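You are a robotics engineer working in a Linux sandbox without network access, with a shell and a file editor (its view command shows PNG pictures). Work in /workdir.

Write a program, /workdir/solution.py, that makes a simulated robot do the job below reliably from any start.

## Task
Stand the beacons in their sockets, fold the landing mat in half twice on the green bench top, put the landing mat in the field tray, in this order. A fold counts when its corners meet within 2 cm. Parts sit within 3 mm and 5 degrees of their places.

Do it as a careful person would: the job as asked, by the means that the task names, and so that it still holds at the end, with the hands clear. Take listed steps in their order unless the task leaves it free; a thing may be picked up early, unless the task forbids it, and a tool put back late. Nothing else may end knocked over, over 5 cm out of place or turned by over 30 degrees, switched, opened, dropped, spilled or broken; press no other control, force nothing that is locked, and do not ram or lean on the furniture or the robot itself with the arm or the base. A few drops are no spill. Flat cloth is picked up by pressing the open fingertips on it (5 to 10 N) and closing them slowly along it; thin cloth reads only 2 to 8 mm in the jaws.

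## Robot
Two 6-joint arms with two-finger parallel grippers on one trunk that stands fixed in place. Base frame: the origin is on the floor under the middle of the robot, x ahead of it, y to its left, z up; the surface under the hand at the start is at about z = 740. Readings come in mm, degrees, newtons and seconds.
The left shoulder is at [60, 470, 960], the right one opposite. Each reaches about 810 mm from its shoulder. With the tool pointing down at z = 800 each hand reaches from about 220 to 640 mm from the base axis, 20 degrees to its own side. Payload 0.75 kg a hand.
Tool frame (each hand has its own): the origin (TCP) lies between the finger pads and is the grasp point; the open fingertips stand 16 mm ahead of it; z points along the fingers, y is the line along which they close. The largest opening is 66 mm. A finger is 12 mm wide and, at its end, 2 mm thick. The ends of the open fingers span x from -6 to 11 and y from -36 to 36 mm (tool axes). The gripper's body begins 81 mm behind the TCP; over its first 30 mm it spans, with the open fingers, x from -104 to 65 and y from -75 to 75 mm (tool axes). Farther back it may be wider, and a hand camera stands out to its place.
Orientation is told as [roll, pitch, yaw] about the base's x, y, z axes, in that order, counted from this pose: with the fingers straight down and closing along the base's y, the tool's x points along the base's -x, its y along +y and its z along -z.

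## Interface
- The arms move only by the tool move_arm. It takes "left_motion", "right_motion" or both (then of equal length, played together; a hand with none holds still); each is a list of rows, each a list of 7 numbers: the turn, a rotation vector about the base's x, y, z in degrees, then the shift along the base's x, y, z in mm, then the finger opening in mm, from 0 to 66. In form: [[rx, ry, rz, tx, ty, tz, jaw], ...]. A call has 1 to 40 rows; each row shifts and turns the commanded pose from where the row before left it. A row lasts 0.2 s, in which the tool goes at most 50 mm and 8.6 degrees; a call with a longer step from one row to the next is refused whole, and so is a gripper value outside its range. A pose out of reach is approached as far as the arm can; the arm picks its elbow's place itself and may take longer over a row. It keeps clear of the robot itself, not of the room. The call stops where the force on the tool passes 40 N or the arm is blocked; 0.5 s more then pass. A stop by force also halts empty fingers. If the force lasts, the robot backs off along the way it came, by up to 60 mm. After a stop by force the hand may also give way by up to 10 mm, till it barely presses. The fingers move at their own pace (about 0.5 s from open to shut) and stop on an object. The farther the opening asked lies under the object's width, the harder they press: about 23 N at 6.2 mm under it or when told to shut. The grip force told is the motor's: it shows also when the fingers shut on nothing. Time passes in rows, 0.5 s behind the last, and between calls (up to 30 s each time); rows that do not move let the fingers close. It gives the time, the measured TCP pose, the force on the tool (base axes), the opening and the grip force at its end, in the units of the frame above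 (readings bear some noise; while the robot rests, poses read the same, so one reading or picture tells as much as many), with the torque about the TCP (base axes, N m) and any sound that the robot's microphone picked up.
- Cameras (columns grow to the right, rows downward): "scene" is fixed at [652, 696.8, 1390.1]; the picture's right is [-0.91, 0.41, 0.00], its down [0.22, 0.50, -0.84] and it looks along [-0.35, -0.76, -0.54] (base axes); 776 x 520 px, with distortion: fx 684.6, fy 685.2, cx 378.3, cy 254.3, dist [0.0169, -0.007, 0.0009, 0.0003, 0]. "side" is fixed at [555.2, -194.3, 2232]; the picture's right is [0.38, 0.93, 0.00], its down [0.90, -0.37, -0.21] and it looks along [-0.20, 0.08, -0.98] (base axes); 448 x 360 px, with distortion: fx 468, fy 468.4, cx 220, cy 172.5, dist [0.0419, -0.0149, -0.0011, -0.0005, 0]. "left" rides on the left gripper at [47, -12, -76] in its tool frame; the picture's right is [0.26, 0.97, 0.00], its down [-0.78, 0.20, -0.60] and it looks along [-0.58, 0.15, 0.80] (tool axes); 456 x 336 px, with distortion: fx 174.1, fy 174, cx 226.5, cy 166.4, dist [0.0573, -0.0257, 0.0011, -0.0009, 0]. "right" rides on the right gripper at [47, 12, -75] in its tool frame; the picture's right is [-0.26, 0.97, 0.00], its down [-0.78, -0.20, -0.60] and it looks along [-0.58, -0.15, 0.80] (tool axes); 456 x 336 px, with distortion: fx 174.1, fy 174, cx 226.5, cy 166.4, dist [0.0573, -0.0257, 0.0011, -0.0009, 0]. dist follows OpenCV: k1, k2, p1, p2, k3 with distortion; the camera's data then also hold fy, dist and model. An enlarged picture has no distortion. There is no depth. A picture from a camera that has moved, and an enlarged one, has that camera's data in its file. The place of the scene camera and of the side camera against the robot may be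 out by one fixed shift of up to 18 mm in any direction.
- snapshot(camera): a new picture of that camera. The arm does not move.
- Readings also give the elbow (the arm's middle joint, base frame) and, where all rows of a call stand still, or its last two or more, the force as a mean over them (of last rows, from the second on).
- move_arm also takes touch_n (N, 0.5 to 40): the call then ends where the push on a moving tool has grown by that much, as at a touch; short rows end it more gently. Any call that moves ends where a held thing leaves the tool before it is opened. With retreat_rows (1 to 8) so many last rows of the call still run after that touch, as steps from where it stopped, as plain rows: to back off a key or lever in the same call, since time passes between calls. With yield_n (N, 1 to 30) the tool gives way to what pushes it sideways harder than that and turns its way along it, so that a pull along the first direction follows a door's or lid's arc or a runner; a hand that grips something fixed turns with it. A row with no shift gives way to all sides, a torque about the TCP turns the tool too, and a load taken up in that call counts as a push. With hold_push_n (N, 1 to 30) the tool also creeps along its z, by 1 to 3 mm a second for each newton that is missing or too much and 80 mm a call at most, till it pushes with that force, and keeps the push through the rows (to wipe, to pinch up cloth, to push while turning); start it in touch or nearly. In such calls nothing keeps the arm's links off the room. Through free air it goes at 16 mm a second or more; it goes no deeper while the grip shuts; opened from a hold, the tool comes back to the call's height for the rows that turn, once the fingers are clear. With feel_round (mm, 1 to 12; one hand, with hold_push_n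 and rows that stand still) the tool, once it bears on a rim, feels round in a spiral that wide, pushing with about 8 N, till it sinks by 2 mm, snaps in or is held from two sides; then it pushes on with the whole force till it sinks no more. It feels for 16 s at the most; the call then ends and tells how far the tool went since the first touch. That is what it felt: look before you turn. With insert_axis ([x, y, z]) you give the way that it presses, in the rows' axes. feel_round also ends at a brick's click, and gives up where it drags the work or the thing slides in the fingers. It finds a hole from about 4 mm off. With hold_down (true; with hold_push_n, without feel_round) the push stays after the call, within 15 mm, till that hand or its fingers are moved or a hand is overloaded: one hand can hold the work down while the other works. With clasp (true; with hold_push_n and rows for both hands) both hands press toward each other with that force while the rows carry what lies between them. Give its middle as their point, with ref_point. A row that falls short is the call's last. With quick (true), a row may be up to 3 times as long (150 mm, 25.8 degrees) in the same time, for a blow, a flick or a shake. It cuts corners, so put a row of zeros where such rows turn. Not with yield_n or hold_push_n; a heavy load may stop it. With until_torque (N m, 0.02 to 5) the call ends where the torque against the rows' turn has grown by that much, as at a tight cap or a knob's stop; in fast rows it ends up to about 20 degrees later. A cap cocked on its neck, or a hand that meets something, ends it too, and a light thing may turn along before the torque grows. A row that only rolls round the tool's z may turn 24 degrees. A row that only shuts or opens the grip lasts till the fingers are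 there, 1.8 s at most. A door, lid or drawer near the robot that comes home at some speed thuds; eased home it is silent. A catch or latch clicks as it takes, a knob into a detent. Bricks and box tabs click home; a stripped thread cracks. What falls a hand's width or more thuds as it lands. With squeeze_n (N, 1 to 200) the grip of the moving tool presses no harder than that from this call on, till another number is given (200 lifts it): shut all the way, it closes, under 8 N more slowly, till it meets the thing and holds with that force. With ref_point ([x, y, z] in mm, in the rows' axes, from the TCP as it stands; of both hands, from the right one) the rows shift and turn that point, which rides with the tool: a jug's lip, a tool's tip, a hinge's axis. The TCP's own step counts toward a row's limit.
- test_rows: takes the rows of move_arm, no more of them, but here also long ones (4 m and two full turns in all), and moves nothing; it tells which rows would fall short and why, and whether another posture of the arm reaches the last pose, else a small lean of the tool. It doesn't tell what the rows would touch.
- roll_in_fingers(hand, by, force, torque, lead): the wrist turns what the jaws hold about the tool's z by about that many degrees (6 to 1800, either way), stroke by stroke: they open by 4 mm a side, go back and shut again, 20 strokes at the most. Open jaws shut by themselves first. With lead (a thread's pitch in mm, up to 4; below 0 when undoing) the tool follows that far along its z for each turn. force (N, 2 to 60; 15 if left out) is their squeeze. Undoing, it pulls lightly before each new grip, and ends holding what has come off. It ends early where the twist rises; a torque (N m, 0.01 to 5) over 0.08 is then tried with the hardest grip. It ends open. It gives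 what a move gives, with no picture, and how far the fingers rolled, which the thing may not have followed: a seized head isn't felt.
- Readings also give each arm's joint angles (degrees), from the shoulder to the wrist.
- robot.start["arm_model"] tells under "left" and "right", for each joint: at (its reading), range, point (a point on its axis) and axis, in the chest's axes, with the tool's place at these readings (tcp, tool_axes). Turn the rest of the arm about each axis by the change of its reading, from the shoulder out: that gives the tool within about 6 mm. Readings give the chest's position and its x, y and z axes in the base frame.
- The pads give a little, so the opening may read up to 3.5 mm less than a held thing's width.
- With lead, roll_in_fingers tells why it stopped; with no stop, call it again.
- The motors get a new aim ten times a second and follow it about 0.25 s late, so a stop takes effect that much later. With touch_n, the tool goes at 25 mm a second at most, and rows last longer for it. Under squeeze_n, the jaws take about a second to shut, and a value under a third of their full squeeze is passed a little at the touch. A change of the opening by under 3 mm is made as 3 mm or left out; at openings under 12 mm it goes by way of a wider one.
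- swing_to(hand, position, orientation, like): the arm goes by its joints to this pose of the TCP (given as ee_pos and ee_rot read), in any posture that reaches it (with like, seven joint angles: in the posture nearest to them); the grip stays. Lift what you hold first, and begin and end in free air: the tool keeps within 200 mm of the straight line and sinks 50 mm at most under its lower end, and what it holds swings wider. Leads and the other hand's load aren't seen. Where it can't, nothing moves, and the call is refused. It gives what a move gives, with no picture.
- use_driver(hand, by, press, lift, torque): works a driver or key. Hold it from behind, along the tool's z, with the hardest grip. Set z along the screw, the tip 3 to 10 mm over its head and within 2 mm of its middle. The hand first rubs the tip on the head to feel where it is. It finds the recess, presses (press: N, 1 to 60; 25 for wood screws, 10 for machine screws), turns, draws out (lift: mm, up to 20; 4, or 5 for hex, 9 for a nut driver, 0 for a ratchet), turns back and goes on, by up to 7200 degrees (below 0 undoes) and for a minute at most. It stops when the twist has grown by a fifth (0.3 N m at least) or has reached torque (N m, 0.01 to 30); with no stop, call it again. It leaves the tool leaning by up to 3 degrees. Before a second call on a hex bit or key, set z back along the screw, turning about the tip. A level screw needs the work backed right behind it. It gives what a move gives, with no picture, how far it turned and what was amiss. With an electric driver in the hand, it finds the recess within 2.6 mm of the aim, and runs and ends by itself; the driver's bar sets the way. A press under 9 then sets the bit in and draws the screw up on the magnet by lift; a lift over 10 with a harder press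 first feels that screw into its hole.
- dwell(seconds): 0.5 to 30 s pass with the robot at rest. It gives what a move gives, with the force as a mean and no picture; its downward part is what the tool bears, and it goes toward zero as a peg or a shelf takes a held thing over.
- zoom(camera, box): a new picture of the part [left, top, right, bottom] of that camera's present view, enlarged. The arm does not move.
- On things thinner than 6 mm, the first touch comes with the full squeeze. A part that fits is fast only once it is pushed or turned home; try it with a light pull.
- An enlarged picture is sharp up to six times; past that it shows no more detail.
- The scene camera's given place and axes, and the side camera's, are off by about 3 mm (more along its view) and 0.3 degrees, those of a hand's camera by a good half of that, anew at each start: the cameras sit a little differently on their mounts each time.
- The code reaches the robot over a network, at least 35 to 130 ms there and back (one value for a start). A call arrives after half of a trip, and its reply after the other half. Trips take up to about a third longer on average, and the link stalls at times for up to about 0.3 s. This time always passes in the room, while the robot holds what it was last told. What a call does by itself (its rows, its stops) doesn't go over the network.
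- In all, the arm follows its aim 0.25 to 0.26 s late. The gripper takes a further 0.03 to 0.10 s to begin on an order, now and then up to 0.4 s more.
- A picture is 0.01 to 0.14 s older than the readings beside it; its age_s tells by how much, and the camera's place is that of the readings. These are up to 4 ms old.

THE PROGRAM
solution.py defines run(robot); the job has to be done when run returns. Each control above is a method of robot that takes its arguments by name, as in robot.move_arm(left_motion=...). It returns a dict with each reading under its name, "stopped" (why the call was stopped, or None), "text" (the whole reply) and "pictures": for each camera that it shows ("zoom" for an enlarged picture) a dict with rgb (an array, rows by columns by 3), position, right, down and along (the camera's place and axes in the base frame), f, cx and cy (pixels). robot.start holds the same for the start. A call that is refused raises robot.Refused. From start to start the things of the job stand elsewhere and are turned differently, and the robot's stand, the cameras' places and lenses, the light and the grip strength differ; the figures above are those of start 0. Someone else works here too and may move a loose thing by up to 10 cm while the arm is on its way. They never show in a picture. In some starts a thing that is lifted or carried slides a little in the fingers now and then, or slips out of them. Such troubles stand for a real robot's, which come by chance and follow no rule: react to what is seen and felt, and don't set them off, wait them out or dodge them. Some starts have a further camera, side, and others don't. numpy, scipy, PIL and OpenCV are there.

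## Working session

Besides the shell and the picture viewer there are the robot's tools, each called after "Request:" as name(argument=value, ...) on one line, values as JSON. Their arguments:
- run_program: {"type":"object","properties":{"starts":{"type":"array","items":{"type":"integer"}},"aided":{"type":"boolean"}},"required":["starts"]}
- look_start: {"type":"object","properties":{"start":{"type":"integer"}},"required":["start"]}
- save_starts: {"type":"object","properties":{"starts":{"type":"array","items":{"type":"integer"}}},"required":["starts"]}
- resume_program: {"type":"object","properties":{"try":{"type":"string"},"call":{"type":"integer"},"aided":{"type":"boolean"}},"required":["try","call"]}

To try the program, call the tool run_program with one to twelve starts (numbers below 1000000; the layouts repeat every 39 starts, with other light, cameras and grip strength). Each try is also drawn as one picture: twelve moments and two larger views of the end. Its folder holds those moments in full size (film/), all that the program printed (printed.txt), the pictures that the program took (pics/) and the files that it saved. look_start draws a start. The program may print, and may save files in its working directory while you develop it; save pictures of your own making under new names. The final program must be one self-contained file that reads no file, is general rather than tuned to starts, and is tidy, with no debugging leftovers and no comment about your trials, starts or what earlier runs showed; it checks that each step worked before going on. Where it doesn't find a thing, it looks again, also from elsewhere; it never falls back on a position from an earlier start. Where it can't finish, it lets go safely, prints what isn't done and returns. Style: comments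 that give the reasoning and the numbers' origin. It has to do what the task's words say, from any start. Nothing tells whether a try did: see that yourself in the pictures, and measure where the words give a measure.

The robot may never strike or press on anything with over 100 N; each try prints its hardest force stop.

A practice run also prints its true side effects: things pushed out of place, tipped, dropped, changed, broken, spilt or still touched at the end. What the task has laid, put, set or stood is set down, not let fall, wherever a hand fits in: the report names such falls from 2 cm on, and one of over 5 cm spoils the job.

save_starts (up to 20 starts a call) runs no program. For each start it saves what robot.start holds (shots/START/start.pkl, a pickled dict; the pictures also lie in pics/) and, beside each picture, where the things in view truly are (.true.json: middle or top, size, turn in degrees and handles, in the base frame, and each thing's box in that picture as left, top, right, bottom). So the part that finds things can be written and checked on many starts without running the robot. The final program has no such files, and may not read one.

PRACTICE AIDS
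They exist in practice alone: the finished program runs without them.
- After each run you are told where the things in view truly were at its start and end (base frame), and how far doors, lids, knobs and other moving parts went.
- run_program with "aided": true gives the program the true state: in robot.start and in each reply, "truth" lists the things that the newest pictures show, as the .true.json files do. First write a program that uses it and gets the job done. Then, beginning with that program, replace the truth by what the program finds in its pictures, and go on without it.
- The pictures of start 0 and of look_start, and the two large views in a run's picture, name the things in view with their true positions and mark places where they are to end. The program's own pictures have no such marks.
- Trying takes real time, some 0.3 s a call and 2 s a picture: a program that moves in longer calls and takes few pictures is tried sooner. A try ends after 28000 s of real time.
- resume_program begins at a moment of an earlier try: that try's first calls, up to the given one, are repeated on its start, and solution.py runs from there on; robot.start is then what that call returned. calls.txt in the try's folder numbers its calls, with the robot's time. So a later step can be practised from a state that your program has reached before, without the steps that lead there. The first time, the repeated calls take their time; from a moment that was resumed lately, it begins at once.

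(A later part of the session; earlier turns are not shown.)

```bash
cd /workdir; for s in 52 57 51 39; do echo "== $s"; cut -c1-260 runs/020_start$s/log.txt; done
```

```text
== 52
VAR 520 False 20 60 10
 1 t=4 l [233.4,621.3,1056.6] [-1.5,-0.4,-0.2] F[-4,-2,-5] o66.0 g0 | r [236.1,-620.5,1052.7] [0.5,-0.7,0.2] F[-3,4,-4] o66.0 g0   
  TRUE mat [[211, 231, 740], [354, -75, 753], [552, 215, 741], [539, 379, 740]] top 774.0 open 0.82
  fit d1 scene [-0.1,0.1,0.1] [-3,-4,-2] sd[0.1,0.1,0.2,4,4,4] 387/475
  tray score 0.28
tray side [271.7, -453.0] 0.2
mat [[639, 167], [538, 374], [213, 229], [358, -77]] area 0.81 True
frame [-1, -8] [2, -2]
beacons [[292, -186, 740], [581, -251, 740], [562, -156, 740]]
TAKE [292, -186, 740] 0 0
 9 t=8 r [287.3,-197.5,908.3] [-0.8,0.3,-0.4] F[-5,-5,0] o58.0 g0   
  fit d3 right [0.5,-0.5,-2.1] [-2,-4,1] sd[0.2,0.1,0.2,1,1,1] 207/238
  lying? 0.00 0.42
  dome d4 [292.6, -185.4, 737.3] n 36 rms 0.31
 11 t=9 r [295.7,-180.9,826.1] [0.0,-0.4,-0.2] F[-1,-1,2] o58.0 g0   
 12 t=10 r [293.2,-182.7,821.7] [0.2,-0.2,0.3] F[2,3,1] o58.0 g0   
 13 t=11 r [291.7,-186.0,819.9] [-0.3,0.2,0.1] F[2,4,-2] o58.0 g0   
  fit d4 right [-0.1,-0.1,-0.0] [0,0,-1] sd[0.2,0.1,0.4,2,2,2] 76/84
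  dome d5 [290.8, -185.9, 742.2] n 36 rms 0.36
 15 t=12 r [292.3,-185.3,786.8] [0.3,-0.2,-0.4] F[2,2,3] o58.0 g0   
 16 t=13 r [291.5,-186.0,779.4] [0.2,-0.1,-0.2] F[2,2,3] o58.0 g0   
  fit d5 right_BAD [0.1,0.1,-0.1] [0,0,0] sd[1.0,0.7,0.8,3,3,3] 10/10
  dome d6 [290.2, -185.3, 743.2] n 31 rms 0.53
 18 t=14 r [291.1,-186.4,778.2] [0.0,-0.1,0.0] F[2,3,11] o34.0 g24   
SEAT [271.9, -525.0, 744.0]
 19 t=15 r [285.7,-192.7,801.9] [-1.5,1.2,0.0] F[0,-1,-6] o34.0 g24   
 20 t=16 r [286.5,-192.1,817.0] [-1.6,1.3,0.0] F[-1,-1,-5] o34.0 g25   
 21 t=20 r [274.1,-516.8,828.8] [2.1,-0.1,0.7] F[6,-1,-3] o34.0 g24   
  fit d6 right [-0.5,-0.3,0.2] [1,-4,-1] sd[0.6,0.2,0.4,1,1,1] 125/139
  dome d7 [274.4, -520.9, 791.5] n 31 rms 0.80
  grip [1.1, -1.6, 36.1]
 23 t=21 r [274.3,-524.4,826.1] [0.1,-1.1,0.3] F[-1,0,0] o34.0 g24   
 24 t=21 r [271.5,-523.9,822.1] [-0.3,0.1,0.1] F[-3,0,2] o34.0 g24   
 25 t=22 r [273.7,-523.6,813.5] [-0.2,0.3,0.1] F[-2,0,2] o34.0 g25   
   foot [0.5, -0.3, 18.4]
  fit d7 right [0.1,-0.1,0.1] [0,0,0] sd[0.7,0.2,0.4,1,1,1] 108/123
  dome d8 [273.1, -524.2, 777.1] n 29 rms 0.86
  grip [0.4, -0.2, 36.3]
 27 t=23 r [275.4,-524.8,807.9] [-0.1,-0.0,0.2] F[2,0,3] o34.0 g24   
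   foot [3.1, -0.1, 12.6]
 28 t=24 r [272.7,-524.2,803.2] [-0.1,-0.1,0.2] F[2,0,4] o34.0 g25   
   foot [0.5, 0.5, 7.9]
  fit d8 right [0.1,-0.0,0.0] [0,0,0] sd[0.7,0.2,0.4,1,1,1] 96/113
  dome d9 [272.5, -524.9, 766.7] n 31 rms 0.69
  grip [0.3, -0.4, 36.4]
 30 t=25 r [272.4,-525.1,799.9] [-0.0,-0.2,0.1] F[1,1,3] o34.0 g25   
   foot [0.2, -0.5, 4.4]
  fit d9 right [-0.0,-0.0,-0.0] [0,0,0] sd[0.7,0.2,0.4,1,1,1] 88/102
  dome d10 [272.4, -525.3, 763.5] n 28 rms 0.74
  grip [-0.0, -0.2, 36.2]
 32 t=25 r [271.4,-524.5,798.0] [-0.0,-0.2,0.1] F[1,0,4] o34.0 g24   
   foot [-0.4, 0.2, 2.7]
 33 t=26 r [271.8,-524.7,791.5] [-0.0,-0.3,0.1] F[2,1,4] o34.0 g24   
   foot [0.0, 0.0, -3.8]
 34 t=27 r [271.9,-525.1,786.6] [-0.0,-0.2,0.1] F[2,0,3] o34.0 g25   
   foot [0.1, -0.4, -8.7]
 35 t=30 r [272.2,-525.3,780.2] [-0.0,-0.3,0.1] F[4,1,6] o34.0 g25 hold_push_n  
  fit d10 right [0.0,0.0,-0.0] [0,0,0] sd[1.0,0.4,0.5,1,1,2] 66/68
  dome d11 [272.4, -525.4, 743.8] n 30 rms 0.77
  grip [0.1, -0.1, 36.5]
  SEATED? [0.4, -0.4, -0.2]
 37 t=31 r [272.3,-525.3,780.3] [0.0,-0.3,0.1] F[1,0,1] o58.0 g0   
 38 t=33 r [263.7,-524.3,853.7] [0.3,1.3,0.2] F[0,1,-6] o58.0 g0   
 39 t=34 r [240.5,-624.7,1054.9] [-0.1,-1.0,-0.1] F[-2,4,-5] o58.0 g0   
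  tray score 0.25
tray side [271.8, -453.0] 0.3
beacons [[272, -526, 744], [581, -251, 740], [562, -156, 740]]
TAKE [581, -251, 740] 0 0
 43 t=38 r [578.8,-255.5,903.4] [-0.6,0.2,0.1] F[-13,-5,-1] o58.0 g0   
  fit d11 right [0.3,-0.2,-0.1] [-1,1,0] sd[0.6,0.6,0.6,2,2,3] 49/49
  lying? 0.00 0.41
  dome d12 [579.2, -252.6, 736.0] n 36 rms 0.27
 45 t=39 r [581.3,-251.3,825.4] [-0.2,-0.4,0.0] F[3,1,4] o58.0 g0   
 46 t=40 r [577.9,-251.0,819.7] [0.1,0.2,-0.1] F[4,1,2] o58.0 g0   
 47 t=41 r [576.8,-252.7,818.6] [-0.1,0.6,0.0] F[-11,-4,-1] o58.0 g0   
  fit d12 right [0.0,0.1,0.2] [1,0,0] sd[0.6,0.5,1.0,2,2,3] 37/38
  dome d13 [577.5, -252.2, 740.1] n 36 rms 0.39
 49 t=42 r [580.5,-252.8,785.7] [0.2,-0.8,-0.2] F[2,2,3] o58.0 g0   
 50 t=43 r [578.3,-253.5,777.3] [-0.1,-0.2,0.0] F[3,1,3] o58.0 g0   
  fit d13 right [0.1,0.1,0.0] [0,0,0] sd[0.5,0.5,1.2,2,3,3] 33/33
  dome d14 [577.0, -252.2, 741.2] n 22 rms 0.47
 52 t=45 r [577.7,-253.5,776.5] [-0.0,-0.1,0.0] F[1,0,5] o34.4 g25   
SEAT [271.8, -453.0, 744.0]
 53 t=46 r [568.7,-257.4,787.8] [-1.1,2.8,-0.0] F[0,-1,-5] o34.4 g25   
 54 t=47 r [572.2,-256.0,817.3] [-1.1,2.8,-0.0] F[0,0,-5] o34.4 g25   
 55 t=50 r [277.7,-449.7,845.7] [1.1,-1.7,0.3] F[6,1,-3] o34.4 g25   
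  fit d14 right [-0.2,0.1,-0.1] [0,-1,0] sd[0.6,0.2,0.5,1,1,1] 124/144
  dome d15 [276.3, -450.9, 810.2] n 26 rms 0.61
  grip [2.5, -1.0, 35.9]
 57 t=51 r [275.3,-451.0,827.8] [0.4,-1.3,0.4] F[0,0,3] o34.4 g25   
 58 t=52 r [272.4,-452.2,820.6] [0.1,0.1,0.5] F[-3,1,3] o34.4 g25   
 59 t=53 r [275.2,-452.2,812.4] [0.2,-0.0,0.5] F[-2,1,3] o34.4 g25   
   foot [0.9, -0.0, 17.5]
  fit d15 right [0.0,-0.0,-0.0] [0,0,0] sd[0.5,0.1,0.6,1,1,1] 104/131
  dome d16 [274.0, -452.9, 776.3] n 28 rms 0.54
  grip [0.9, -0.8, 36.1]
 61 t=54 r [274.9,-452.4,808.8] [0.3,-0.3,0.5] F[1,1,5] o34.4 g25   
   foot [2.4, -0.0, 13.7]
 62 t=54 r [272.9,-452.8,802.4] [0.3,-0.3,0.5] F[2,0,4] o34.4 g25   
   foot [0.4, -0.4, 7.3]
  fit d16 right [-0.1,0.0,-0.0] [0,0,0] sd[0.5,0.1,0.6,1,1,1] 94/121
  dome d17 [272.3, -453.1, 766.4] n 29 rms 0.47
  grip [0.9, -0.6, 35.8]
 64 t=55 r [272.2,-452.5,799.7] [0.2,-0.3,0.5] F[2,0,4] o34.4 g25   
   foot [-0.3, -0.0, 5.0]
  fit d17 right [0.0,0.0,-0.0] [0,0,0] sd[0.5,0.1,0.6,1,1,1] 89/111
  dome d18 [271.4, -453.3, 764.1] n 28 rms 0.49
  grip [0.8, -0.6, 35.6]
 66 t=56 r [271.6,-452.9,796.8] [0.2,-0.2,0.4] F[1,0,3] o34.4 g25   
   foot [-0.9, -0.4, 2.2]
 67 t=57 r [272.3,-452.8,791.0] [0.2,-0.2,0.4] F[1,0,3] o34.4 g25   
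   foot [-0.2, -0.3, -3.6]
 68 t=58 r [272.7,-452.7,785.7] [0.2,-0.3,0.4] F[1,-1,3] o34.4 g25   
   foot [0.3, -0.2, -8.9]
 69 t=60 r [273.0,-452.6,780.6] [0.2,-0.4,0.3] F[2,0,8] o34.4 g25 hold_push_n  
  fit d18 right [0.1,-0.1,-0.1] [0,0,0] sd[0.7,0.3,0.7,1,1,1] 68/80
  dome d19 [272.7, -453.1, 744.6] n 27 rms 0.53
  grip [0.7, -0.8, 35.9]
  SEATED? [0.9, -0.0, 0.6]
 71 t=62 r [273.2,-452.7,780.5] [0.0,-0.5,0.5] F[1,0,1] o58.3 g0   
 72 t=63 r [266.2,-453.2,853.1] [-0.2,1.2,0.1] F[0,-1,-6] o58.3 g0   
 73 t=65 r [239.5,-621.8,1053.5] [0.4,-1.0,0.1] F[-4,4,-5] o58.3 g0   
  tray score 0.25
tray side [272.0, -452.9] 0.2
beacons [[272, -526, 744], [274, -453, 744], [562, -156, 740]]
TAKE [562, -156, 740] 0 5
 77 t=69 r [563.9,-159.5,903.2] [-0.6,-4.4,-0.1] F[-7,-5,0] o58.3 g0   
  fit d19 right [0.3,-0.3,0.1] [0,0,0] sd[0.6,0.5,0.7,3,3,3] 44/44
  lying? 0.00 0.43
  dome d20 [560.7, -160.4, 735.7] n 36 rms 0.30
 79 t=71 r [555.6,-164.1,801.7] [-1.2,-3.4,-0.0] F[15,9,-3] o58.3 g0   
 80 t=72 r [560.1,-161.2,815.9] [-0.4,-4.7,0.4] F[0,-1,-5] o58.3 g0   
 81 t=72 r [560.7,-160.6,822.2] [-0.2,-4.9,-0.1] F[0,0,-4] o58.3 g0   
  fit d20 right [0.0,0.2,0.0] [0,0,0] sd[0.5,0.4,1.0,3,3,3] 30/31
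  dome d21 [559.2, -159.6, 740.3] n 33 rms 0.34
 83 t=74 r [561.3,-157.5,797.2] [1.1,-6.6,-0.2] F[9,5,0] o58.3 g0   
 84 t=74 r [559.0,-158.9,784.4] [0.5,-5.7,-0.2] F[-13,-9,1] o58.3 g0   
 85 t=75 r [559.1,-158.7,778.1] [0.1,-5.1,0.2] F[-13,-8,0] o58.3 g0   
  fit d21 right [-0.0,0.1,-0.0] [0,0,0] sd[0.5,0.6,1.3,4,4,4] 26/27
  dome d22 [558.7, -159.8, 740.8] n 21 rms 0.34
 87 t=77 r [559.2,-158.8,778.0] [0.1,-5.0,0.2] F[-6,-3,2] o34.6 g27   
SEAT [271.7, -380.9, 744.0]
 88 t=78 r [553.2,-162.9,789.6] [-1.4,-2.6,0.3] F[-1,0,-5] o34.6 g27   
 89 t=79 r [555.6,-161.4,820.6] [-1.4,-2.7,0.3] F[0,0,-4] o34.6 g27   
 90 t=82 r [279.4,-376.5,853.3] [1.3,-6.8,0.1] F[6,3,-3] o34.6 g27   
  fit d22 right [-0.1,0.2,0.0] [0,1,1] sd[0.5,0.2,0.6,1,1,1] 107/152
  dome d23 [278.0, -376.4, 816.6] n 28 rms 0.53
  grip [5.4, -1.5, 37.0]
 92 t=83 r [274.6,-378.8,828.8] [0.5,-6.4,0.2] F[1,1,3] o34.6 g27   
 93 t=84 r [270.0,-380.0,820.1] [-0.1,-4.5,0.3] F[-5,-2,0] o34.6 g27   
 94 t=84 r [272.5,-380.3,812.7] [-0.2,-4.0,0.2] F[-6,0,1] o34.6 g27   
   foot [-2.0, -1.0, 16.4]
  fit d23 right [-0.1,0.0,-0.1] [0,0,0] sd[0.4,0.1,0.7,1,1,1] 85/137
  dome d24 [271.8, -380.8, 775.3] n 26 rms 0.51
  grip [3.5, -0.3, 37.2]
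 96 t=85 r [273.7,-379.9,808.6] [-0.2,-4.1,0.1] F[-4,-1,2] o34.6 g26   
   foot [1.2, 0.6, 12.2]
 97 t=86 r [276.0,-379.0,806.0] [0.0,-4.6,0.2] F[0,1,3] o34.6 g27   
   foot [3.9, 1.6, 9.6]
  fit d24 right [0.0,-0.0,0.1] [-1,0,0] sd[0.4,0.1,0.7,1,1,1] 93/141
  dome d25 [275.3, -379.5, 768.3] n 26 rms 0.49
  grip [3.1, -0.1, 37.2]
 99 t=87 r [273.5,-380.3,802.0] [0.1,-4.7,0.3] F[1,1,4] o34.6 g27   
   foot [1.8, 0.5, 5.6]
  fit d25 right [0.0,0.0,-0.0] [0,0,0] sd[0.4,0.1,0.7,1,1,1] 88/137
  dome d26 [273.5, -380.5, 764.6] n 27 rms 0.46
  grip [3.4, -0.5, 37.5]
 101 t=88 r [272.1,-380.5,799.6] [0.1,-4.7,0.0] F[2,0,4] o34.6 g27   
   foot [0.1, -0.1, 2.9]
 102 t=88 r [271.4,-380.6,792.7] [0.1,-4.7,0.0] F[3,1,4] o34.6 g28   
   foot [-0.6, -0.2, -4.0]
 103 t=89 r [272.0,-380.1,786.9] [0.1,-4.8,0.1] F[2,1,3] o34.6 g27   
   foot [0.1, 0.3, -9.8]
 104 t=92 r [272.6,-380.2,782.4] [0.2,-4.9,0.1] F[2,1,6] o34.6 g27 hold_push_n  
  fit d26 right [-0.0,0.0,-0.1] [0,0,0] sd[0.4,0.1,0.8,1,1,1] 76/112
  dome d27 [272.5, -380.7, 745.2] n 26 rms 0.90
  grip [3.5, -0.3, 37.0]
  SEATED? [0.8, 0.2, 1.2]
 106 t=94 r [272.8,-380.3,782.4] [0.2,-4.9,0.0] F[-2,0,1] o57.8 g0   
 107 t=95 r [266.7,-384.9,853.1] [-0.8,-3.5,0.2] F[-2,0,-5] o57.8 g0   
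 108 t=98 r [239.3,-618.5,1054.8] [1.4,-0.8,-0.0] F[-4,1,-4] o57.8 g0   
  tray score 0.24
tray side [272.0, -453.0] 0.2
beacons [[272, -526, 744], [274, -453, 744], [274, -381, 744]]
BEACONS done 97.5
mat [[638, 165], [537, 374], [212, 227], [356, -76]] area 0.81 True
 114 t=101 l [544.3,292.8,854.7] [0.3,0.6,-20.6] F[-10,4,-1] o14.1 g0   
  fit d28 left [0.6,0.7,-1.7] [0,3,2] sd[0.6,1.1,0.7,2,2,1] 84/117
 116 t=102 l [555.9,284.8,806.2] [0.1,-0.5,-20.5] F[3,0,2] o14.1 g0   
 117 t=103 l [549.4,286.6,773.2] [0.0,-0.1,-20.4] F[3,-1,3] o14.1 g0   
 118 t=106 l [549.1,286.0,759.7] [-0.2,-0.3,-20.3] F[-5,2,9] o14.1 g0 hold_push_n  
 119 t=107 l [584.2,290.3,759.7] [-0.3,-0.2,-20.5] F[-14,3,9] o13.9 g0 hold_push_n  
 120 t=108 l [579.5,294.0,814.9] [-0.3,2.9,-20.5] F[-2,0,-5] o14.1 g0   
PREDRAG [16, -102] [550, 287, 741] [588, 293, 741]
 121 t=112 l [242.7,620.6,1077.3] [0.0,-3.0,-0.1] F[-3,-2,-5] o14.1 g0   
  TRUE mat [[238, 250, 740], [362, -52, 757], [584, 222, 741], [567, 395, 740]] top 777.0 open 0.82
mat [[664, 168], [562, 391], [241, 248], [365, -53]] area 0.81 True
 124 t=113 r [239.2,-620.6,1056.8] [1.3,-1.1,-0.3] F[-1,2,-1] o57.8 g0   
 125 t=116 r [375.0,-37.5,832.7] [-0.8,0.7,117.8] F[-7,-9,0] o45.8 g0 squeeze_n  
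  fit d30 right [0.3,0.4,-0.2] [0,-2,3] sd[0.2,0.4,0.3,2,1,2] 113/201
  corner d31 [361, -58] was [365, -53] angle 80
 127 t=117 r [373.9,-35.9,801.6] [-0.6,0.0,119.7] F[2,4,3] o45.8 g0   
 128 t=118 r [370.9,-37.9,778.9] [-0.1,-0.1,120.1] F[1,1,3] o45.8 g0   
  TRUE mat [[238, 250, 740], [366, -52, 754], [583, 221, 741], [567, 395, 740]] top 777.0 open 0.82
  fit d32 right [-0.4,-0.0,-0.3] [-1,1,0] sd[0.7,1.1,0.6,2,1,3] 69/150
 130 t=119 r [370.0,-36.7,772.6] [0.0,0.3,119.8] F[2,2,2] o45.8 g0   
 131 t=120 r [369.0,-36.2,767.8] [0.1,-0.2,120.3] F[1,2,2] o45.8 g0   
 132 t=120 r [369.1,-37.6,764.1] [0.4,-0.1,120.1] F[-5,-6,2] o45.8 g0   
 133 t=124 r [371.8,-35.5,760.6] [-0.5,-0.3,119.7] F[-8,-9,13] o45.1 g0 hold_push_n hold_down  
  DOWN right off [-1.1, -1.6, -3.6] level -0.5
 134 t=126 r [375.6,-33.2,761.0] [-1.3,-0.6,119.9] F[-1,-3,13] o1.8 g16 hold_push_n  
 135 t=128 r [370.6,-39.6,761.0] [0.9,0.2,119.7] F[1,2,0] o1.8 g16   
PINCH right 1.8 g 16.1
 136 t=128 l [242.2,622.9,1079.6] [0.0,-3.2,0.2] F[-1,-2,-1] o14.1 g0   
 137 t=131 l [263.2,249.6,837.2] [-0.7,0.6,-65.7] F[-3,5,1] o46.0 g0 squeeze_n  
  TRUE mat [[232, 264, 740], [379, -46, 758], [679, 45, 740], [574, 376, 740]] top 763.0 open 0.96
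  fit d33 left_BAD [0.8,-0.8,1.2] [1,3,1] sd[1.3,0.8,1.1,2,3,4] 18/112
  corner d34 [231, 259] was [241, 248] angle 90
 139 t=132 l [256.4,246.9,799.5] [-0.0,-0.8,-69.2] F[1,-1,4] o46.0 g0   
 140 t=133 l [252.6,252.8,778.6] [-0.2,-0.2,-69.6] F[2,-2,4] o46.0 g0   
  TRUE mat [[232, 264, 740], [379, -46, 758], [679, 45, 740], [574, 375, 740]] top 763.0 open 0.96
  fit d35 left_BAD [0.1,0.0,0.9] [1,2,0] sd[1.5,1.2,1.0,3,3,3] 15/78
 142 t=134 l [254.1,254.2,772.6] [0.1,0.0,-69.8] F[2,-2,3] o46.0 g0   
 143 t=135 l [253.2,255.3,769.0] [0.1,0.4,-68.8] F[0,0,4] o46.0 g0   
 144 t=135 l [254.6,253.4,765.8] [0.3,-0.5,-69.1] F[2,-3,3] o46.0 g0   
  TEXT 13 rows: left hand out of reach, approached as far as the arm can: row 2 (row 2: the arm would meet the robot's body; short by 0.0 mm and 0.0 degrees) / left joints allow a turn about the tool's z of: [0.0, -130.0]
 145 t=136 l [254.2,253.5,760.4] [0.2,-0.5,-69.1] F[1,-1,4] o46.2 g0 hold_push_n hold_down  
  DOWN left off [-0.4, 0.7, -3.4] level 0.2
 146 t=139 l [255.9,252.6,760.5] [0.6,-0.9,-69.2] F[1,2,17] o1.8 g16 hold_push_n  
 147 t=140 l [250.2,257.2,769.6] [-0.5,1.0,-69.0] F[2,-2,-6] o1.8 g16   
PINCH left 1.8 g 15.9
 148 t=142 l [277.3,256.5,895.2] [-0.7,1.5,-69.2] F[-1,0,-5] o1.8 g16 | r [397.3,-39.3,875.4] [2.7,0.7,119.5] F[-1,0,-4] o1.8 g16   
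 149 t=145 l [520.1,242.4,1141.4] [13.5,-8.7,-91.5] F[-12,5,-7] o1.6 g16 | r [517.5,-84.3,1152.8] [-31.6,-21.1,95.9] F[-10,-8,-7] o1.6 g16   
 150 t=147 l [521.4,242.2,1141.9] [13.7,-8.8,-91.6] F[-12,5,-8] o1.6 g16 | r [517.9,-84.2,1153.3] [-31.8,-21.2,95.9] F[-8,-7,-6] o1.6 g16   
  TRUE mat [[526, 253, 1120], [520, -89, 1144], [567, -83, 827], [527, 237, 812]] top 1163.0 open 0.09
HANG [[526, 248, 380], [520, -95, 404], [567, -89, 87], [527, 232, 72]] 324
 152 t=150 l [355.2,245.6,912.1] [-0.1,0.9,-89.9] F[7,-5,0] o1.6 g15 | r [357.3,-86.9,917.6] [0.5,-1.1,89.5] F[4,5,1] o1.6 g16   
  TRUE mat [[355, 261, 893], [357, -93, 913], [551, -72, 743], [540, 237, 742]] top 913.0 open 0.48
TOUCH [[551, -78, 3], [540, 232, 2]] 311
 154 t=152 l [241.3,244.6,906.0] [0.7,0.1,-89.7] F[5,-6,0] o1.6 g16 | r [238.6,-85.2,895.0] [0.5,1.1,90.1] F[5,8,-1] o1.6 g17   
  TRUE mat [[242, 261, 886], [238, -91, 891], [488, -76, 742], [483, 240, 740]] top 891.0 open 0.64
  TRUE mat [[242, 261, 886], [238, -92, 891], [486, -76, 743], [479, 242, 740]] top 891.0 open 0.64
  TRUE mat [[242, 261, 886], [238, -92, 891], [484, -75, 743], [476, 244, 741]] top 891.0 open 0.63
  fit d36 left_BAD [0.3,-0.1,-0.1] [0,0,0] sd[0.9,0.5,1.2,4,4,4] 14/14
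  TRUE mat [[242, 261, 886], [238, -92, 891], [480, -75, 743], [473, 245, 740]] top 891.0 open 0.63
  fit d37 right_BAD [-0.0,0.3,-0.1] [0,0,0] sd[1.2,0.6,1.2,4,4,4] 10/11
LAID [[480, -81, 3], [473, 240, 0]] spacing 321
 159 t=154 l [333.9,223.4,902.5] [0.7,-0.9,-89.5] F[-6,6,-1] o1.6 g16 | r [341.5,-69.9,908.9] [-0.8,-1.2,91.0] F[-6,-9,-2] o1.6 g16   
< truncated lines 251-1535 >
...418.6,207.9,765.7] [0.7,-0.5,-84.8] F[4,-1,11] o15.7 g0 | r [438.6,-57.0,762.0] [0.0,-0.2,95.2] F[-1,0,2] o15.7 g0   
 203 t=217 l [409.4,214.0,821.5] [-1.6,1.5,-84.8] F[1,0,-5] o15.7 g0 | r [433.5,-62.9,815.1] [2.0,1.9,95.4] F[-1,-1,-5] o15.7 g0   
  TRUE mat [[424, 236, 750], [441, -72, 743], [457, -67, 749], [422, 232, 740]] top 774.0 open 0.38
  TRUE mat [[423, 237, 751], [441, -72, 743], [457, -67, 749], [422, 233, 740]] top 774.0 open 0.38
 206 t=222 l [240.9,618.7,1067.8] [1.0,-3.1,-0.3] F[-2,-2,-4] o15.7 g0 | r [244.0,-616.1,1073.3] [-1.3,4.4,-0.1] F[1,-1,-4] o15.7 g0   
  TRUE mat [[419, 240, 752], [436, -77, 742], [458, -68, 746], [422, 235, 740]] top 772.0 open 0.38
mat [[456, -69], [418, 238], [277, 239], [297, -81]] area 0.38 True
  TRUE mat [[419, 241, 752], [436, -77, 742], [458, -68, 745], [421, 235, 740]] top 772.0 open 0.38
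  TRUE mat [[419, 241, 752], [435, -77, 742], [458, -68, 745], [421, 235, 740]] top 772.0 open 0.38
FOLD1 [[418, 237, 12], [434, -81, 2], [457, -72, 5], [420, 231, 0]] err [-2, 6, 12] [-23, -9, -3] rel tips [[1, 29, 2], [-5, -26, -6]] open 0.38
F2 holds [[311, -80], [414, -83]] 36 gap 26 spare [30, 48] stand 12
 211 t=225 r [408.2,-183.5,892.1] [-1.1,2.7,5.0] F[-7,-7,-1] o15.7 g0   
 212 t=226 r [409.0,-181.8,891.4] [-1.0,2.7,5.0] F[-8,-7,-2] o15.7 g0   
 213 t=228 r [414.0,-63.8,834.4] [-0.3,3.9,5.3] F[-10,-12,0] o45.6 g0 squeeze_n  
  TRUE mat [[418, 243, 746], [433, -79, 743], [457, -68, 747], [421, 237, 740]] top 770.0 open 0.38
  fit d55 right [0.2,-0.8,-0.5] [3,-1,-1] sd[0.6,1.2,0.7,2,2,2] 58/71
  edge d56 off 0.1
 215 t=229 r [417.8,-61.6,801.4] [0.2,3.8,5.0] F[1,2,4] o45.6 g0   
 216 t=230 r [413.2,-62.7,780.3] [0.2,4.2,5.2] F[2,1,3] o45.6 g0   
  TRUE mat [[417, 243, 747], [433, -79, 743], [457, -68, 747], [421, 237, 740]] top 770.0 open 0.39
  fit d57 right [0.1,-0.2,-0.2] [1,1,-2] sd[1.3,1.4,1.0,2,2,2] 43/53
 218 t=230 r [413.0,-63.0,772.4] [0.4,4.0,5.2] F[3,3,3] o45.6 g0   
 219 t=231 r [412.2,-65.3,766.4] [-0.4,4.2,5.3] F[-5,-4,2] o45.6 g0   
 220 t=232 r [412.6,-65.0,763.4] [-0.5,4.4,5.5] F[-6,-7,2] o45.6 g0   
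 221 t=235 r [416.3,-61.1,753.8] [0.4,3.4,5.7] F[-4,-4,12] o45.6 g0 hold_push_n hold_down  
  DOWN right off [-3.1, 2.6, 2.9] level 0.4
 222 t=239 r [415.4,-56.8,753.7] [0.9,3.1,5.8] F[4,4,16] o1.9 g20 hold_push_n  
 223 t=240 r [412.6,-61.0,754.1] [0.0,4.2,5.8] F[8,12,2] o1.9 g20   
PINCH right 1.9 g 20.2
 224 t=243 l [300.7,54.8,882.0] [0.9,-35.9,4.5] F[-1,7,1] o15.7 g0   
 225 t=244 l [301.1,53.1,881.7] [1.0,-36.1,4.5] F[-1,8,2] o15.7 g0   
 226 t=245 l [302.6,-61.2,832.5] [0.0,-36.4,5.2] F[-2,12,1] o45.6 g0 squeeze_n  
  TRUE mat [[418, 233, 756], [412, -74, 746], [447, -79, 748], [427, 228, 740]] top 768.0 open 0.37
  fit d58 left_BAD [-0.2,0.1,0.4] [-1,1,1] sd[0.4,1.0,1.2,4,4,2] 19/80
  edge d59 off -13.4
 228 t=246 l [300.2,-74.6,794.6] [0.5,-36.1,5.1] F[-3,14,2] o45.6 g0   
 229 t=247 l [299.6,-78.0,777.6] [-0.8,-35.7,5.5] F[1,0,3] o45.6 g0   
  TRUE mat [[417, 233, 756], [412, -74, 746], [447, -79, 748], [427, 228, 740]] top 768.0 open 0.37
  fit d60 left_BAD [1.7,-0.8,-0.8] [1,0,3] sd[0.8,1.2,0.8,4,4,3] 16/55
 231 t=248 l [300.3,-75.9,769.6] [-0.2,-36.1,5.3] F[-1,6,3] o45.6 g0   
 232 t=249 l [300.4,-73.6,763.4] [0.6,-36.0,4.9] F[-3,12,4] o45.6 g0   
 233 t=250 l [301.3,-74.9,762.7] [0.4,-36.1,5.0] F[-3,15,4] o45.6 g0   
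 234 t=253 l [305.1,-79.6,761.7] [-0.5,-36.9,5.0] F[-4,14,14] o46.2 g1 hold_push_n hold_down  
  DOWN left off [-7.4, -4.9, -4.1] level -0.4
 235 t=256 l [306.7,-80.2,761.7] [-1.0,-37.1,5.8] F[-2,10,13] o1.9 g20 hold_push_n  
 236 t=258 l [305.0,-76.5,761.8] [0.0,-36.8,5.0] F[4,-15,3] o1.9 g20   
PINCH left 1.9 g 20.3
  TRUE mat [[390, 217, 756], [412, -76, 746], [446, -81, 743], [406, 213, 740]] top 768.0 open 0.33
  TRUE mat [[391, 216, 755], [412, -76, 746], [446, -81, 743], [406, 213, 740]] top 768.0 open 0.33
  TRUE mat [[392, 216, 754], [412, -76, 746], [446, -81, 743], [406, 213, 740]] top 768.0 open 0.33
  TRUE mat [[390, 216, 755], [412, -76, 746], [446, -81, 743], [406, 213, 740]] top 768.0 open 0.33
P3 rel [[1, -16, 8], [35, -21, 5]]
 241 t=261 l [306.7,-153.2,872.1] [-30.5,-40.9,18.9] F[0,0,-4] o1.9 g20 | r [420.3,-159.1,896.8] [-0.8,5.2,0.1] F[9,9,-2] o1.9 g21   
  TRUE mat [[409, 86, 748], [422, -171, 891], [459, -160, 895], [428, 75, 740]] top 895.0 open 0.27
  TRUE mat [[413, 79, 751], [423, -172, 891], [458, -156, 896], [429, 69, 740]] top 896.0 open 0.27
  TRUE mat [[413, 76, 752], [422, -172, 891], [458, -157, 896], [429, 67, 740]] top 896.0 open 0.27
  TRUE mat [[413, 75, 751], [422, -172, 891], [458, -157, 896], [429, 65, 740]] top 896.0 open 0.27
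DRAGGED [[412, 71, 11], [421, -176, 151], [457, -161, 156], [428, 61, 0]] rel [[2, -17, 10], [38, -2, 15]]
 246 t=263 l [285.5,-70.9,901.0] [-1.9,-36.8,1.5] F[3,-14,-1] o1.9 g20 | r [392.8,-69.5,907.8] [0.5,2.7,-0.1] F[-9,-11,-1] o1.9 g20   
  TRUE mat [[411, 70, 754], [399, -82, 905], [431, -52, 898], [431, 60, 740]] top 906.0 open 0.17
  fit d61 left [0.2,-1.1,0.5] [0,1,-1] sd[0.2,0.3,0.7,4,4,2] 42/46
  TRUE mat [[412, 70, 754], [399, -82, 904], [430, -50, 898], [431, 60, 740]] top 906.0 open 0.17
  fit d62 right [-0.5,0.5,0.7] [0,0,0] sd[0.7,0.8,0.7,4,4,4] 23/35
  corner d63 [292, 62] was [279, 66] angle 84
AIM F2 left seen-true None
  corner d64 [414, 69] was [420, 66] angle 104
AIM F2 right seen-true [-7, 8]
 249 t=265 l [300.8,0.5,862.6] [0.0,-35.6,-0.1] F[2,-11,-4] o1.9 g21 | r [392.8,-2.0,858.5] [3.7,3.9,-0.7] F[-10,-15,-2] o1.9 g20   
  TRUE mat [[412, 70, 754], [397, -14, 854], [425, 23, 844], [432, 58, 740]] top 862.0 open 0.16
  fit d65 left [0.1,0.3,-0.6] [0,0,0] sd[0.2,0.4,0.9,4,4,2] 28/29
  TRUE mat [[412, 70, 754], [396, -14, 854], [424, 24, 844], [432, 58, 740]] top 862.0 open 0.16
  fit d66 right_BAD [-0.1,0.0,0.2] [0,0,0] sd[0.7,1.2,0.8,4,4,4] 14/18
  corner d67 [291, 60] was [292, 62] angle 80
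AIM F2 left seen-true None
  corner d68 [428, 53] was [421, 61] angle 111
AIM F2 right seen-true [7, -7]
 252 t=267 l [301.5,39.9,806.8] [-2.7,-36.6,-1.5] F[-1,-2,3] o1.9 g20 | r [398.9,34.5,791.5] [16.2,4.6,-2.0] F[3,3,4] o1.9 g20   
 253 t=268 l [300.6,48.4,769.2] [-0.3,-36.1,-2.7] F[1,-2,3] o1.9 g20 | r [397.9,33.5,766.2] [15.5,5.2,-1.9] F[-10,-13,2] o1.9 g20   
 254 t=269 l [301.0,49.5,762.9] [-0.0,-36.3,-3.0] F[-2,4,9] o1.9 g20 | r [399.7,38.1,762.9] [16.3,4.9,-1.8] F[-10,-14,3] o1.9 g20   
 255 t=270 l [301.3,47.1,762.7] [-0.2,-36.3,-2.9] F[-1,8,11] o1.9 g20   
  TRUE mat [[419, 72, 743], [402, 30, 758], [440, 64, 760], [433, 57, 740]] top 783.0 open 0.16
  TRUE mat [[419, 72, 742], [402, 30, 758], [440, 66, 760], [433, 57, 740]] top 783.0 open 0.16
F2BEFORE [[418, 68, 2], [401, 26, 18], [439, 62, 20], [432, 53, 0]] tips [[311, 47, 10], [398, 44, 8]] aim [[291, 60], [428, 53]] off [19, 29]
 258 t=271 l [301.6,46.6,762.9] [-0.2,-36.2,-2.9] F[-3,8,10] o15.1 g0 | r [400.0,40.7,762.8] [16.6,4.3,-1.8] F[4,5,1] o15.9 g0   
 259 t=273 l [296.9,52.6,816.8] [2.9,-34.9,-4.6] F[2,-3,-6] o15.9 g0 | r [395.2,36.5,813.8] [14.3,6.0,-1.8] F[-1,-1,-5] o15.9 g0   
  TRUE mat [[419, 73, 740], [394, 31, 757], [443, 72, 746], [432, 57, 740]] top 783.0 open 0.17
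  TRUE mat [[419, 73, 740], [394, 31, 757], [443, 71, 749], [432, 57, 740]] top 783.0 open 0.17
 262 t=277 l [238.6,611.2,1068.4] [-1.7,-0.4,1.8] F[-2,-2,-4] o15.9 g0 | r [240.9,-613.3,1083.1] [3.5,-1.4,1.1] F[-3,3,-6] o15.9 g0   
  TRUE mat [[419, 73, 740], [393, 31, 757], [443, 71, 747], [432, 57, 740]] top 782.0 open 0.17
mat [[429, -69], [440, 69], [288, 59], [282, -68]] area 0.16 True
F2 rel tips [[-6, -17, 9], [44, 23, -1]]
FOLD2 [[-3, 15, 0], [-29, -27, 17], [21, 13, 7], [10, -1, 0]] at [421, 54] spread 65 flat 64 open 0.17
 267 t=279 l [237.8,612.9,1069.1] [-1.7,-0.4,2.0] F[-1,-4,-5] o15.9 g0   
 268 t=282 l [408.8,52.8,834.3] [0.9,3.6,-89.6] F[-9,10,0] o64.0 g0 squeeze_n  
  fit d70 left [1.7,0.8,-0.1] [-1,1,-2] sd[0.4,0.4,0.3,1,2,3] 70/192
 270 t=283 l [416.1,44.7,800.5] [0.2,-0.2,-91.2] F[1,-2,3] o64.0 g0   
 271 t=284 l [414.4,46.6,779.0] [-0.1,-0.0,-90.6] F[1,-2,3] o64.0 g0   
  TRUE mat [[419, 73, 740], [390, 33, 753], [443, 72, 746], [432, 57, 740]] top 781.0 open 0.17
  fit d71 left_BAD [0.1,0.2,-0.3] [0,-1,0] sd[0.4,0.3,0.6,2,2,2] 52/175
 273 t=285 l [415.3,47.4,772.5] [-0.1,-0.0,-90.4] F[1,-1,4] o64.0 g0   
 274 t=286 l [415.1,47.6,769.1] [-0.1,-0.0,-90.4] F[1,-2,3] o64.0 g0   
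 275 t=287 l [415.3,47.6,766.1] [0.3,-0.3,-89.9] F[2,-2,3] o64.0 g0   
 276 t=290 l [416.8,46.0,763.5] [0.6,-0.8,-90.0] F[-4,5,13] o64.3 g1 hold_push_n hold_down  
  DOWN left off [-0.8, 2.4, -6.5] level 0.6
 277 t=294 l [415.5,42.0,763.4] [0.7,-1.1,-90.4] F[-1,-1,12] o1.9 g20 hold_push_n  
 278 t=295 l [415.5,42.1,763.5] [0.6,-1.1,-90.3] F[-1,0,10] o1.9 g20   
 279 t=296 l [416.5,43.1,763.5] [0.6,-1.2,-90.1] F[1,-2,9] o13.8 g0   
 280 t=297 l [408.4,52.9,800.3] [-1.9,1.9,-90.2] F[0,1,-5] o14.0 g0   
 281 t=302 l [240.3,614.7,1075.5] [3.6,-6.1,-0.5] F[-3,-3,-5] o14.0 g0   
  TRUE mat [[416, 76, 742], [398, 32, 750], [413, 82, 742], [438, 61, 740]] top 767.0 open 0.16
GATHER out [1.0, -0.0] jaws 64 lean 0 to 0.0 o 1.9
  -> [[0, 13, 2], [-18, -31, 10], [-3, 19, 2], [22, -2, 0]] at [416, 59] spread 53 flat 52 open 0.16
 284 t=303 l [239.0,616.2,1076.2] [3.5,-6.2,-0.3] F[-2,-3,-5] o14.0 g0   
 285 t=306 l [409.9,55.2,836.0] [1.5,0.2,-0.3] F[-8,9,0] o63.7 g0 squeeze_n  
  fit d72 left_BAD [0.0,0.0,-0.0] [0,0,0] sd[1.2,1.3,1.3,3,3,4] 8/86
 287 t=308 l [411.9,46.8,801.1] [-0.3,-0.4,-0.1] F[1,-2,3] o63.7 g0   
 288 t=308 l [407.3,49.6,778.5] [-0.3,0.2,-0.4] F[2,-1,2] o63.7 g0   
  TRUE mat [[416, 76, 742], [398, 32, 749], [413, 82, 742], [438, 61, 740]] top 767.0 open 0.16
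  fit d73 left_BAD [0.1,0.0,0.0] [0,0,0] sd[1.4,1.5,1.3,3,2,4] 0/76
 290 t=309 l [406.8,51.8,769.8] [0.3,0.3,-0.3] F[-4,5,3] o63.7 g0   
 291 t=310 l [407.9,50.9,767.3] [0.3,0.2,-0.3] F[-8,10,3] o63.7 g0   
 292 t=311 l [409.1,48.2,767.1] [-0.4,-0.1,-0.2] F[-1,1,3] o63.7 g0   
 293 t=314 l [411.0,46.3,762.5] [-0.9,-0.6,-0.6] F[-9,10,13] o63.7 g1 hold_push_n hold_down  
  DOWN left off [-2.5, -3.4, -5.5] level -0.9
 294 t=317 l [410.9,40.8,762.9] [-1.7,-1.2,-0.5] F[-1,4,5] o18.4 g11 hold_push_n stopped in row 1 (left hand): the force on the tool passed its limit at 166 N (the readings are from after the 
 295 t=318 l [410.5,40.4,763.7] [-1.6,-1.2,-0.5] F[2,-2,1] o2.7 g18   
 296 t=319 l [409.8,41.5,763.7] [-1.3,-1.0,-0.6] F[-2,2,-1] o13.8 g0   
 297 t=320 l [407.7,43.9,818.8] [-0.0,0.1,-0.6] F[0,1,-5] o13.5 g0   
 298 t=324 l [242.0,614.3,1075.7] [-3.3,-2.1,-0.1] F[-3,-5,-5] o13.5 g0   
  TRUE mat [[412, 55, 741], [376, 41, 747], [413, 57, 743], [434, 67, 740]] top 768.0 open 0.14
GATHER out [0.0, 1.0] jaws 64 lean 0 to 0.0 o 18.4
  -> [[3, 0, 1], [-33, -14, 7], [4, 2, 3], [25, 12, 0]] at [408, 51] spread 64 flat 64 open 0.14
 301 t=325 l [241.3,615.8,1076.3] [-3.3,-2.2,0.1] F[-3,-5,-4] o13.5 g0   
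 302 t=329 l [401.6,48.8,836.0] [-1.6,4.7,-89.6] F[-8,9,0] o64.3 g0 squeeze_n  
  fit d74 left_BAD [-0.0,0.1,0.1] [0,0,0] sd[0.5,0.4,0.4,3,2,3] 51/234
 304 t=330 l [407.1,39.4,801.9] [0.5,0.0,-91.1] F[1,-2,2] o64.3 g0   
 305 t=331 l [406.4,43.9,778.6] [-0.1,-0.1,-90.5] F[1,-2,3] o64.3 g0   
  fit d75 left_BAD [-0.1,0.2,-0.3] [-1,0,0] sd[0.4,0.4,0.9,2,3,3] 43/197
 307 t=332 l [405.8,44.6,772.4] [-0.2,-0.1,-90.4] F[2,-3,3] o64.3 g0   
 308 t=333 l [405.7,45.0,768.2] [-0.3,-0.0,-90.4] F[0,0,3] o64.3 g0   
 309 t=333 l [405.5,44.6,765.2] [0.0,-0.3,-90.3] F[2,-1,3] o64.3 g0   
 310 t=337 l [406.5,42.7,763.7] [0.7,-0.5,-90.4] F[-4,6,13] o63.7 g0 hold_push_n hold_down  
  DOWN left off [-1.0, 1.3, -6.7] level 0.7
 311 t=341 l [404.6,38.0,763.5] [0.8,-1.0,-90.3] F[-1,0,12] o3.2 g21 hold_push_n  
 312 t=342 l [404.5,38.1,763.6] [0.7,-0.9,-90.3] F[0,-3,10] o3.2 g20   
 313 t=342 l [405.6,39.2,763.7] [0.7,-0.9,-90.2] F[1,-2,8] o14.0 g0   
 314 t=344 l [396.5,49.3,801.2] [-1.9,2.0,-90.4] F[0,0,-5] o14.3 g0   
 315 t=349 l [243.2,612.2,1074.2] [3.3,-5.6,-0.3] F[-1,-1,-4] o14.3 g0   
  TRUE mat [[405, 55, 745], [388, 42, 747], [407, 68, 746], [426, 66, 741]] top 772.0 open 0.12
GATHER out [1.0, -0.0] jaws 64 lean 0 to 0.0 o 3.2
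  -> [[-2, -3, 5], [-19, -16, 7], [1, 10, 6], [20, 8, 1]] at [406, 54] spread 45 flat 45 open 0.12
  TRUE mat [[404, 55, 745], [388, 42, 747], [407, 68, 746], [426, 67, 740]] top 772.0 open 0.12
  TRUE mat [[404, 55, 745], [388, 42, 747], [407, 68, 746], [426, 66, 741]] top 772.0 open 0.12
mat [[458, -32], [405, 86], [349, 85], [309, -29]] area 0.12 True
 320 t=350 r [240.6,-616.0,1085.9] [3.6,-1.7,0.8] F[0,-1,0] o15.9 g0   
 321 t=354 r [381.5,-17.5,831.2] [-1.3,-0.1,0.0] F[-8,-12,0] o45.9 g0 squeeze_n  
  TRUE mat [[405, 55, 745], [389, 42, 747], [408, 68, 746], [426, 67, 741]] top 772.0 open 0.12
  fit d77 right [-0.3,0.1,0.1] [0,0,-1] sd[0.4,1.3,1.2,3,1,2] 35/86
  edge d78 off -12.1
 323 t=355 r [383.5,-18.4,802.7] [-0.1,-0.5,-0.3] F[2,4,3] o45.9 g0   
 324 t=356 r [383.5,-23.9,780.2] [0.2,-0.1,-0.7] F[2,3,3] o45.9 g0   
  fit d79 right [-0.3,0.2,0.1] [-1,1,-2] sd[1.3,1.4,1.2,3,2,3] 26/69
 326 t=357 r [382.2,-25.6,770.3] [-0.2,0.6,-0.6] F[-3,-3,3] o45.9 g0   
 327 t=358 r [383.4,-24.4,768.0] [0.1,0.3,-0.4] F[-5,-7,3] o45.9 g0   
 328 t=358 r [385.0,-25.5,764.4] [-0.3,0.0,-0.4] F[-8,-12,2] o45.9 g0   
 329 t=362 r [388.2,-20.1,751.0] [0.8,-0.8,-0.3] F[-7,-10,13] o45.6 g0 hold_push_n hold_down  
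  DOWN right off [-4.6, 3.5, 6.0] level 0.8
 330 t=365 r [387.7,-15.4,751.6] [1.6,-1.2,-0.3] F[-2,-2,11] o2.4 g20 hold_push_n  
 331 t=366 r [382.5,-22.7,751.8] [-0.6,0.1,-0.3] F[-1,-2,2] o2.2 g20   
PINCH right 2.2 g 19.9
  TRUE mat [[402, 36, 745], [389, 22, 744], [404, 51, 744], [422, 50, 740]] top 771.0 open 0.1
  tray score 0.25
  TRUE mat [[402, 36, 744], [389, 22, 744], [404, 50, 744], [422, 49, 740]] top 771.0 open 0.1
tray side [275.0, -454.0] 0.7
  TEXT 34 rows: right joints allow a turn about the tool's z of: [120.0, -220.0] / stops so far: 2, the hardest at 166 N / stopped in row 8 (right hand): the force on the tool passed its limit at 73 N (the readings are from after the stop); the commanded pose 
 334 t=369 r [392.1,-98.6,757.4] [-0.2,2.3,0.1] F[3,4,0] o2.2 g20  stopped in row 8 (right hand): the force on the tool passed its limit at 73 N (the readings are from after the 
 335 t=372 r [424.6,-502.7,770.2] [0.5,0.2,1.0] F[7,1,-4] o2.2 g20   
 336 t=372 r [425.1,-506.8,771.6] [0.8,0.4,0.8] F[-7,14,-2] o2.2 g20   
 337 t=373 r [430.2,-515.6,774.0] [0.2,-0.6,0.4] F[-8,9,3] o2.2 g20   
CARRIED 2.2
 338 t=374 r [432.5,-523.6,775.5] [-0.6,-0.9,0.3] F[-8,5,1] o19.7 g0   
 339 t=376 r [433.8,-528.6,845.3] [-0.9,0.1,0.5] F[0,1,-6] o20.2 g0   
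 340 t=378 r [243.2,-626.6,1055.4] [0.6,-1.0,-0.3] F[1,0,-6] o20.2 g0   
  TRUE mat [[451, -462, 741], [430, -473, 745], [449, -448, 745], [447, -422, 742]] top 774.0 open 0.09
  TRUE mat [[451, -462, 741], [429, -473, 745], [449, -448, 744], [447, -422, 742]] top 774.0 open 0.09
END [[7, -11, 1], [-15, -22, 5], [5, 3, 4], [3, 29, 2]] at [443, -456] spread 54 flat 54 open 0.09
tray [428, -452]
```

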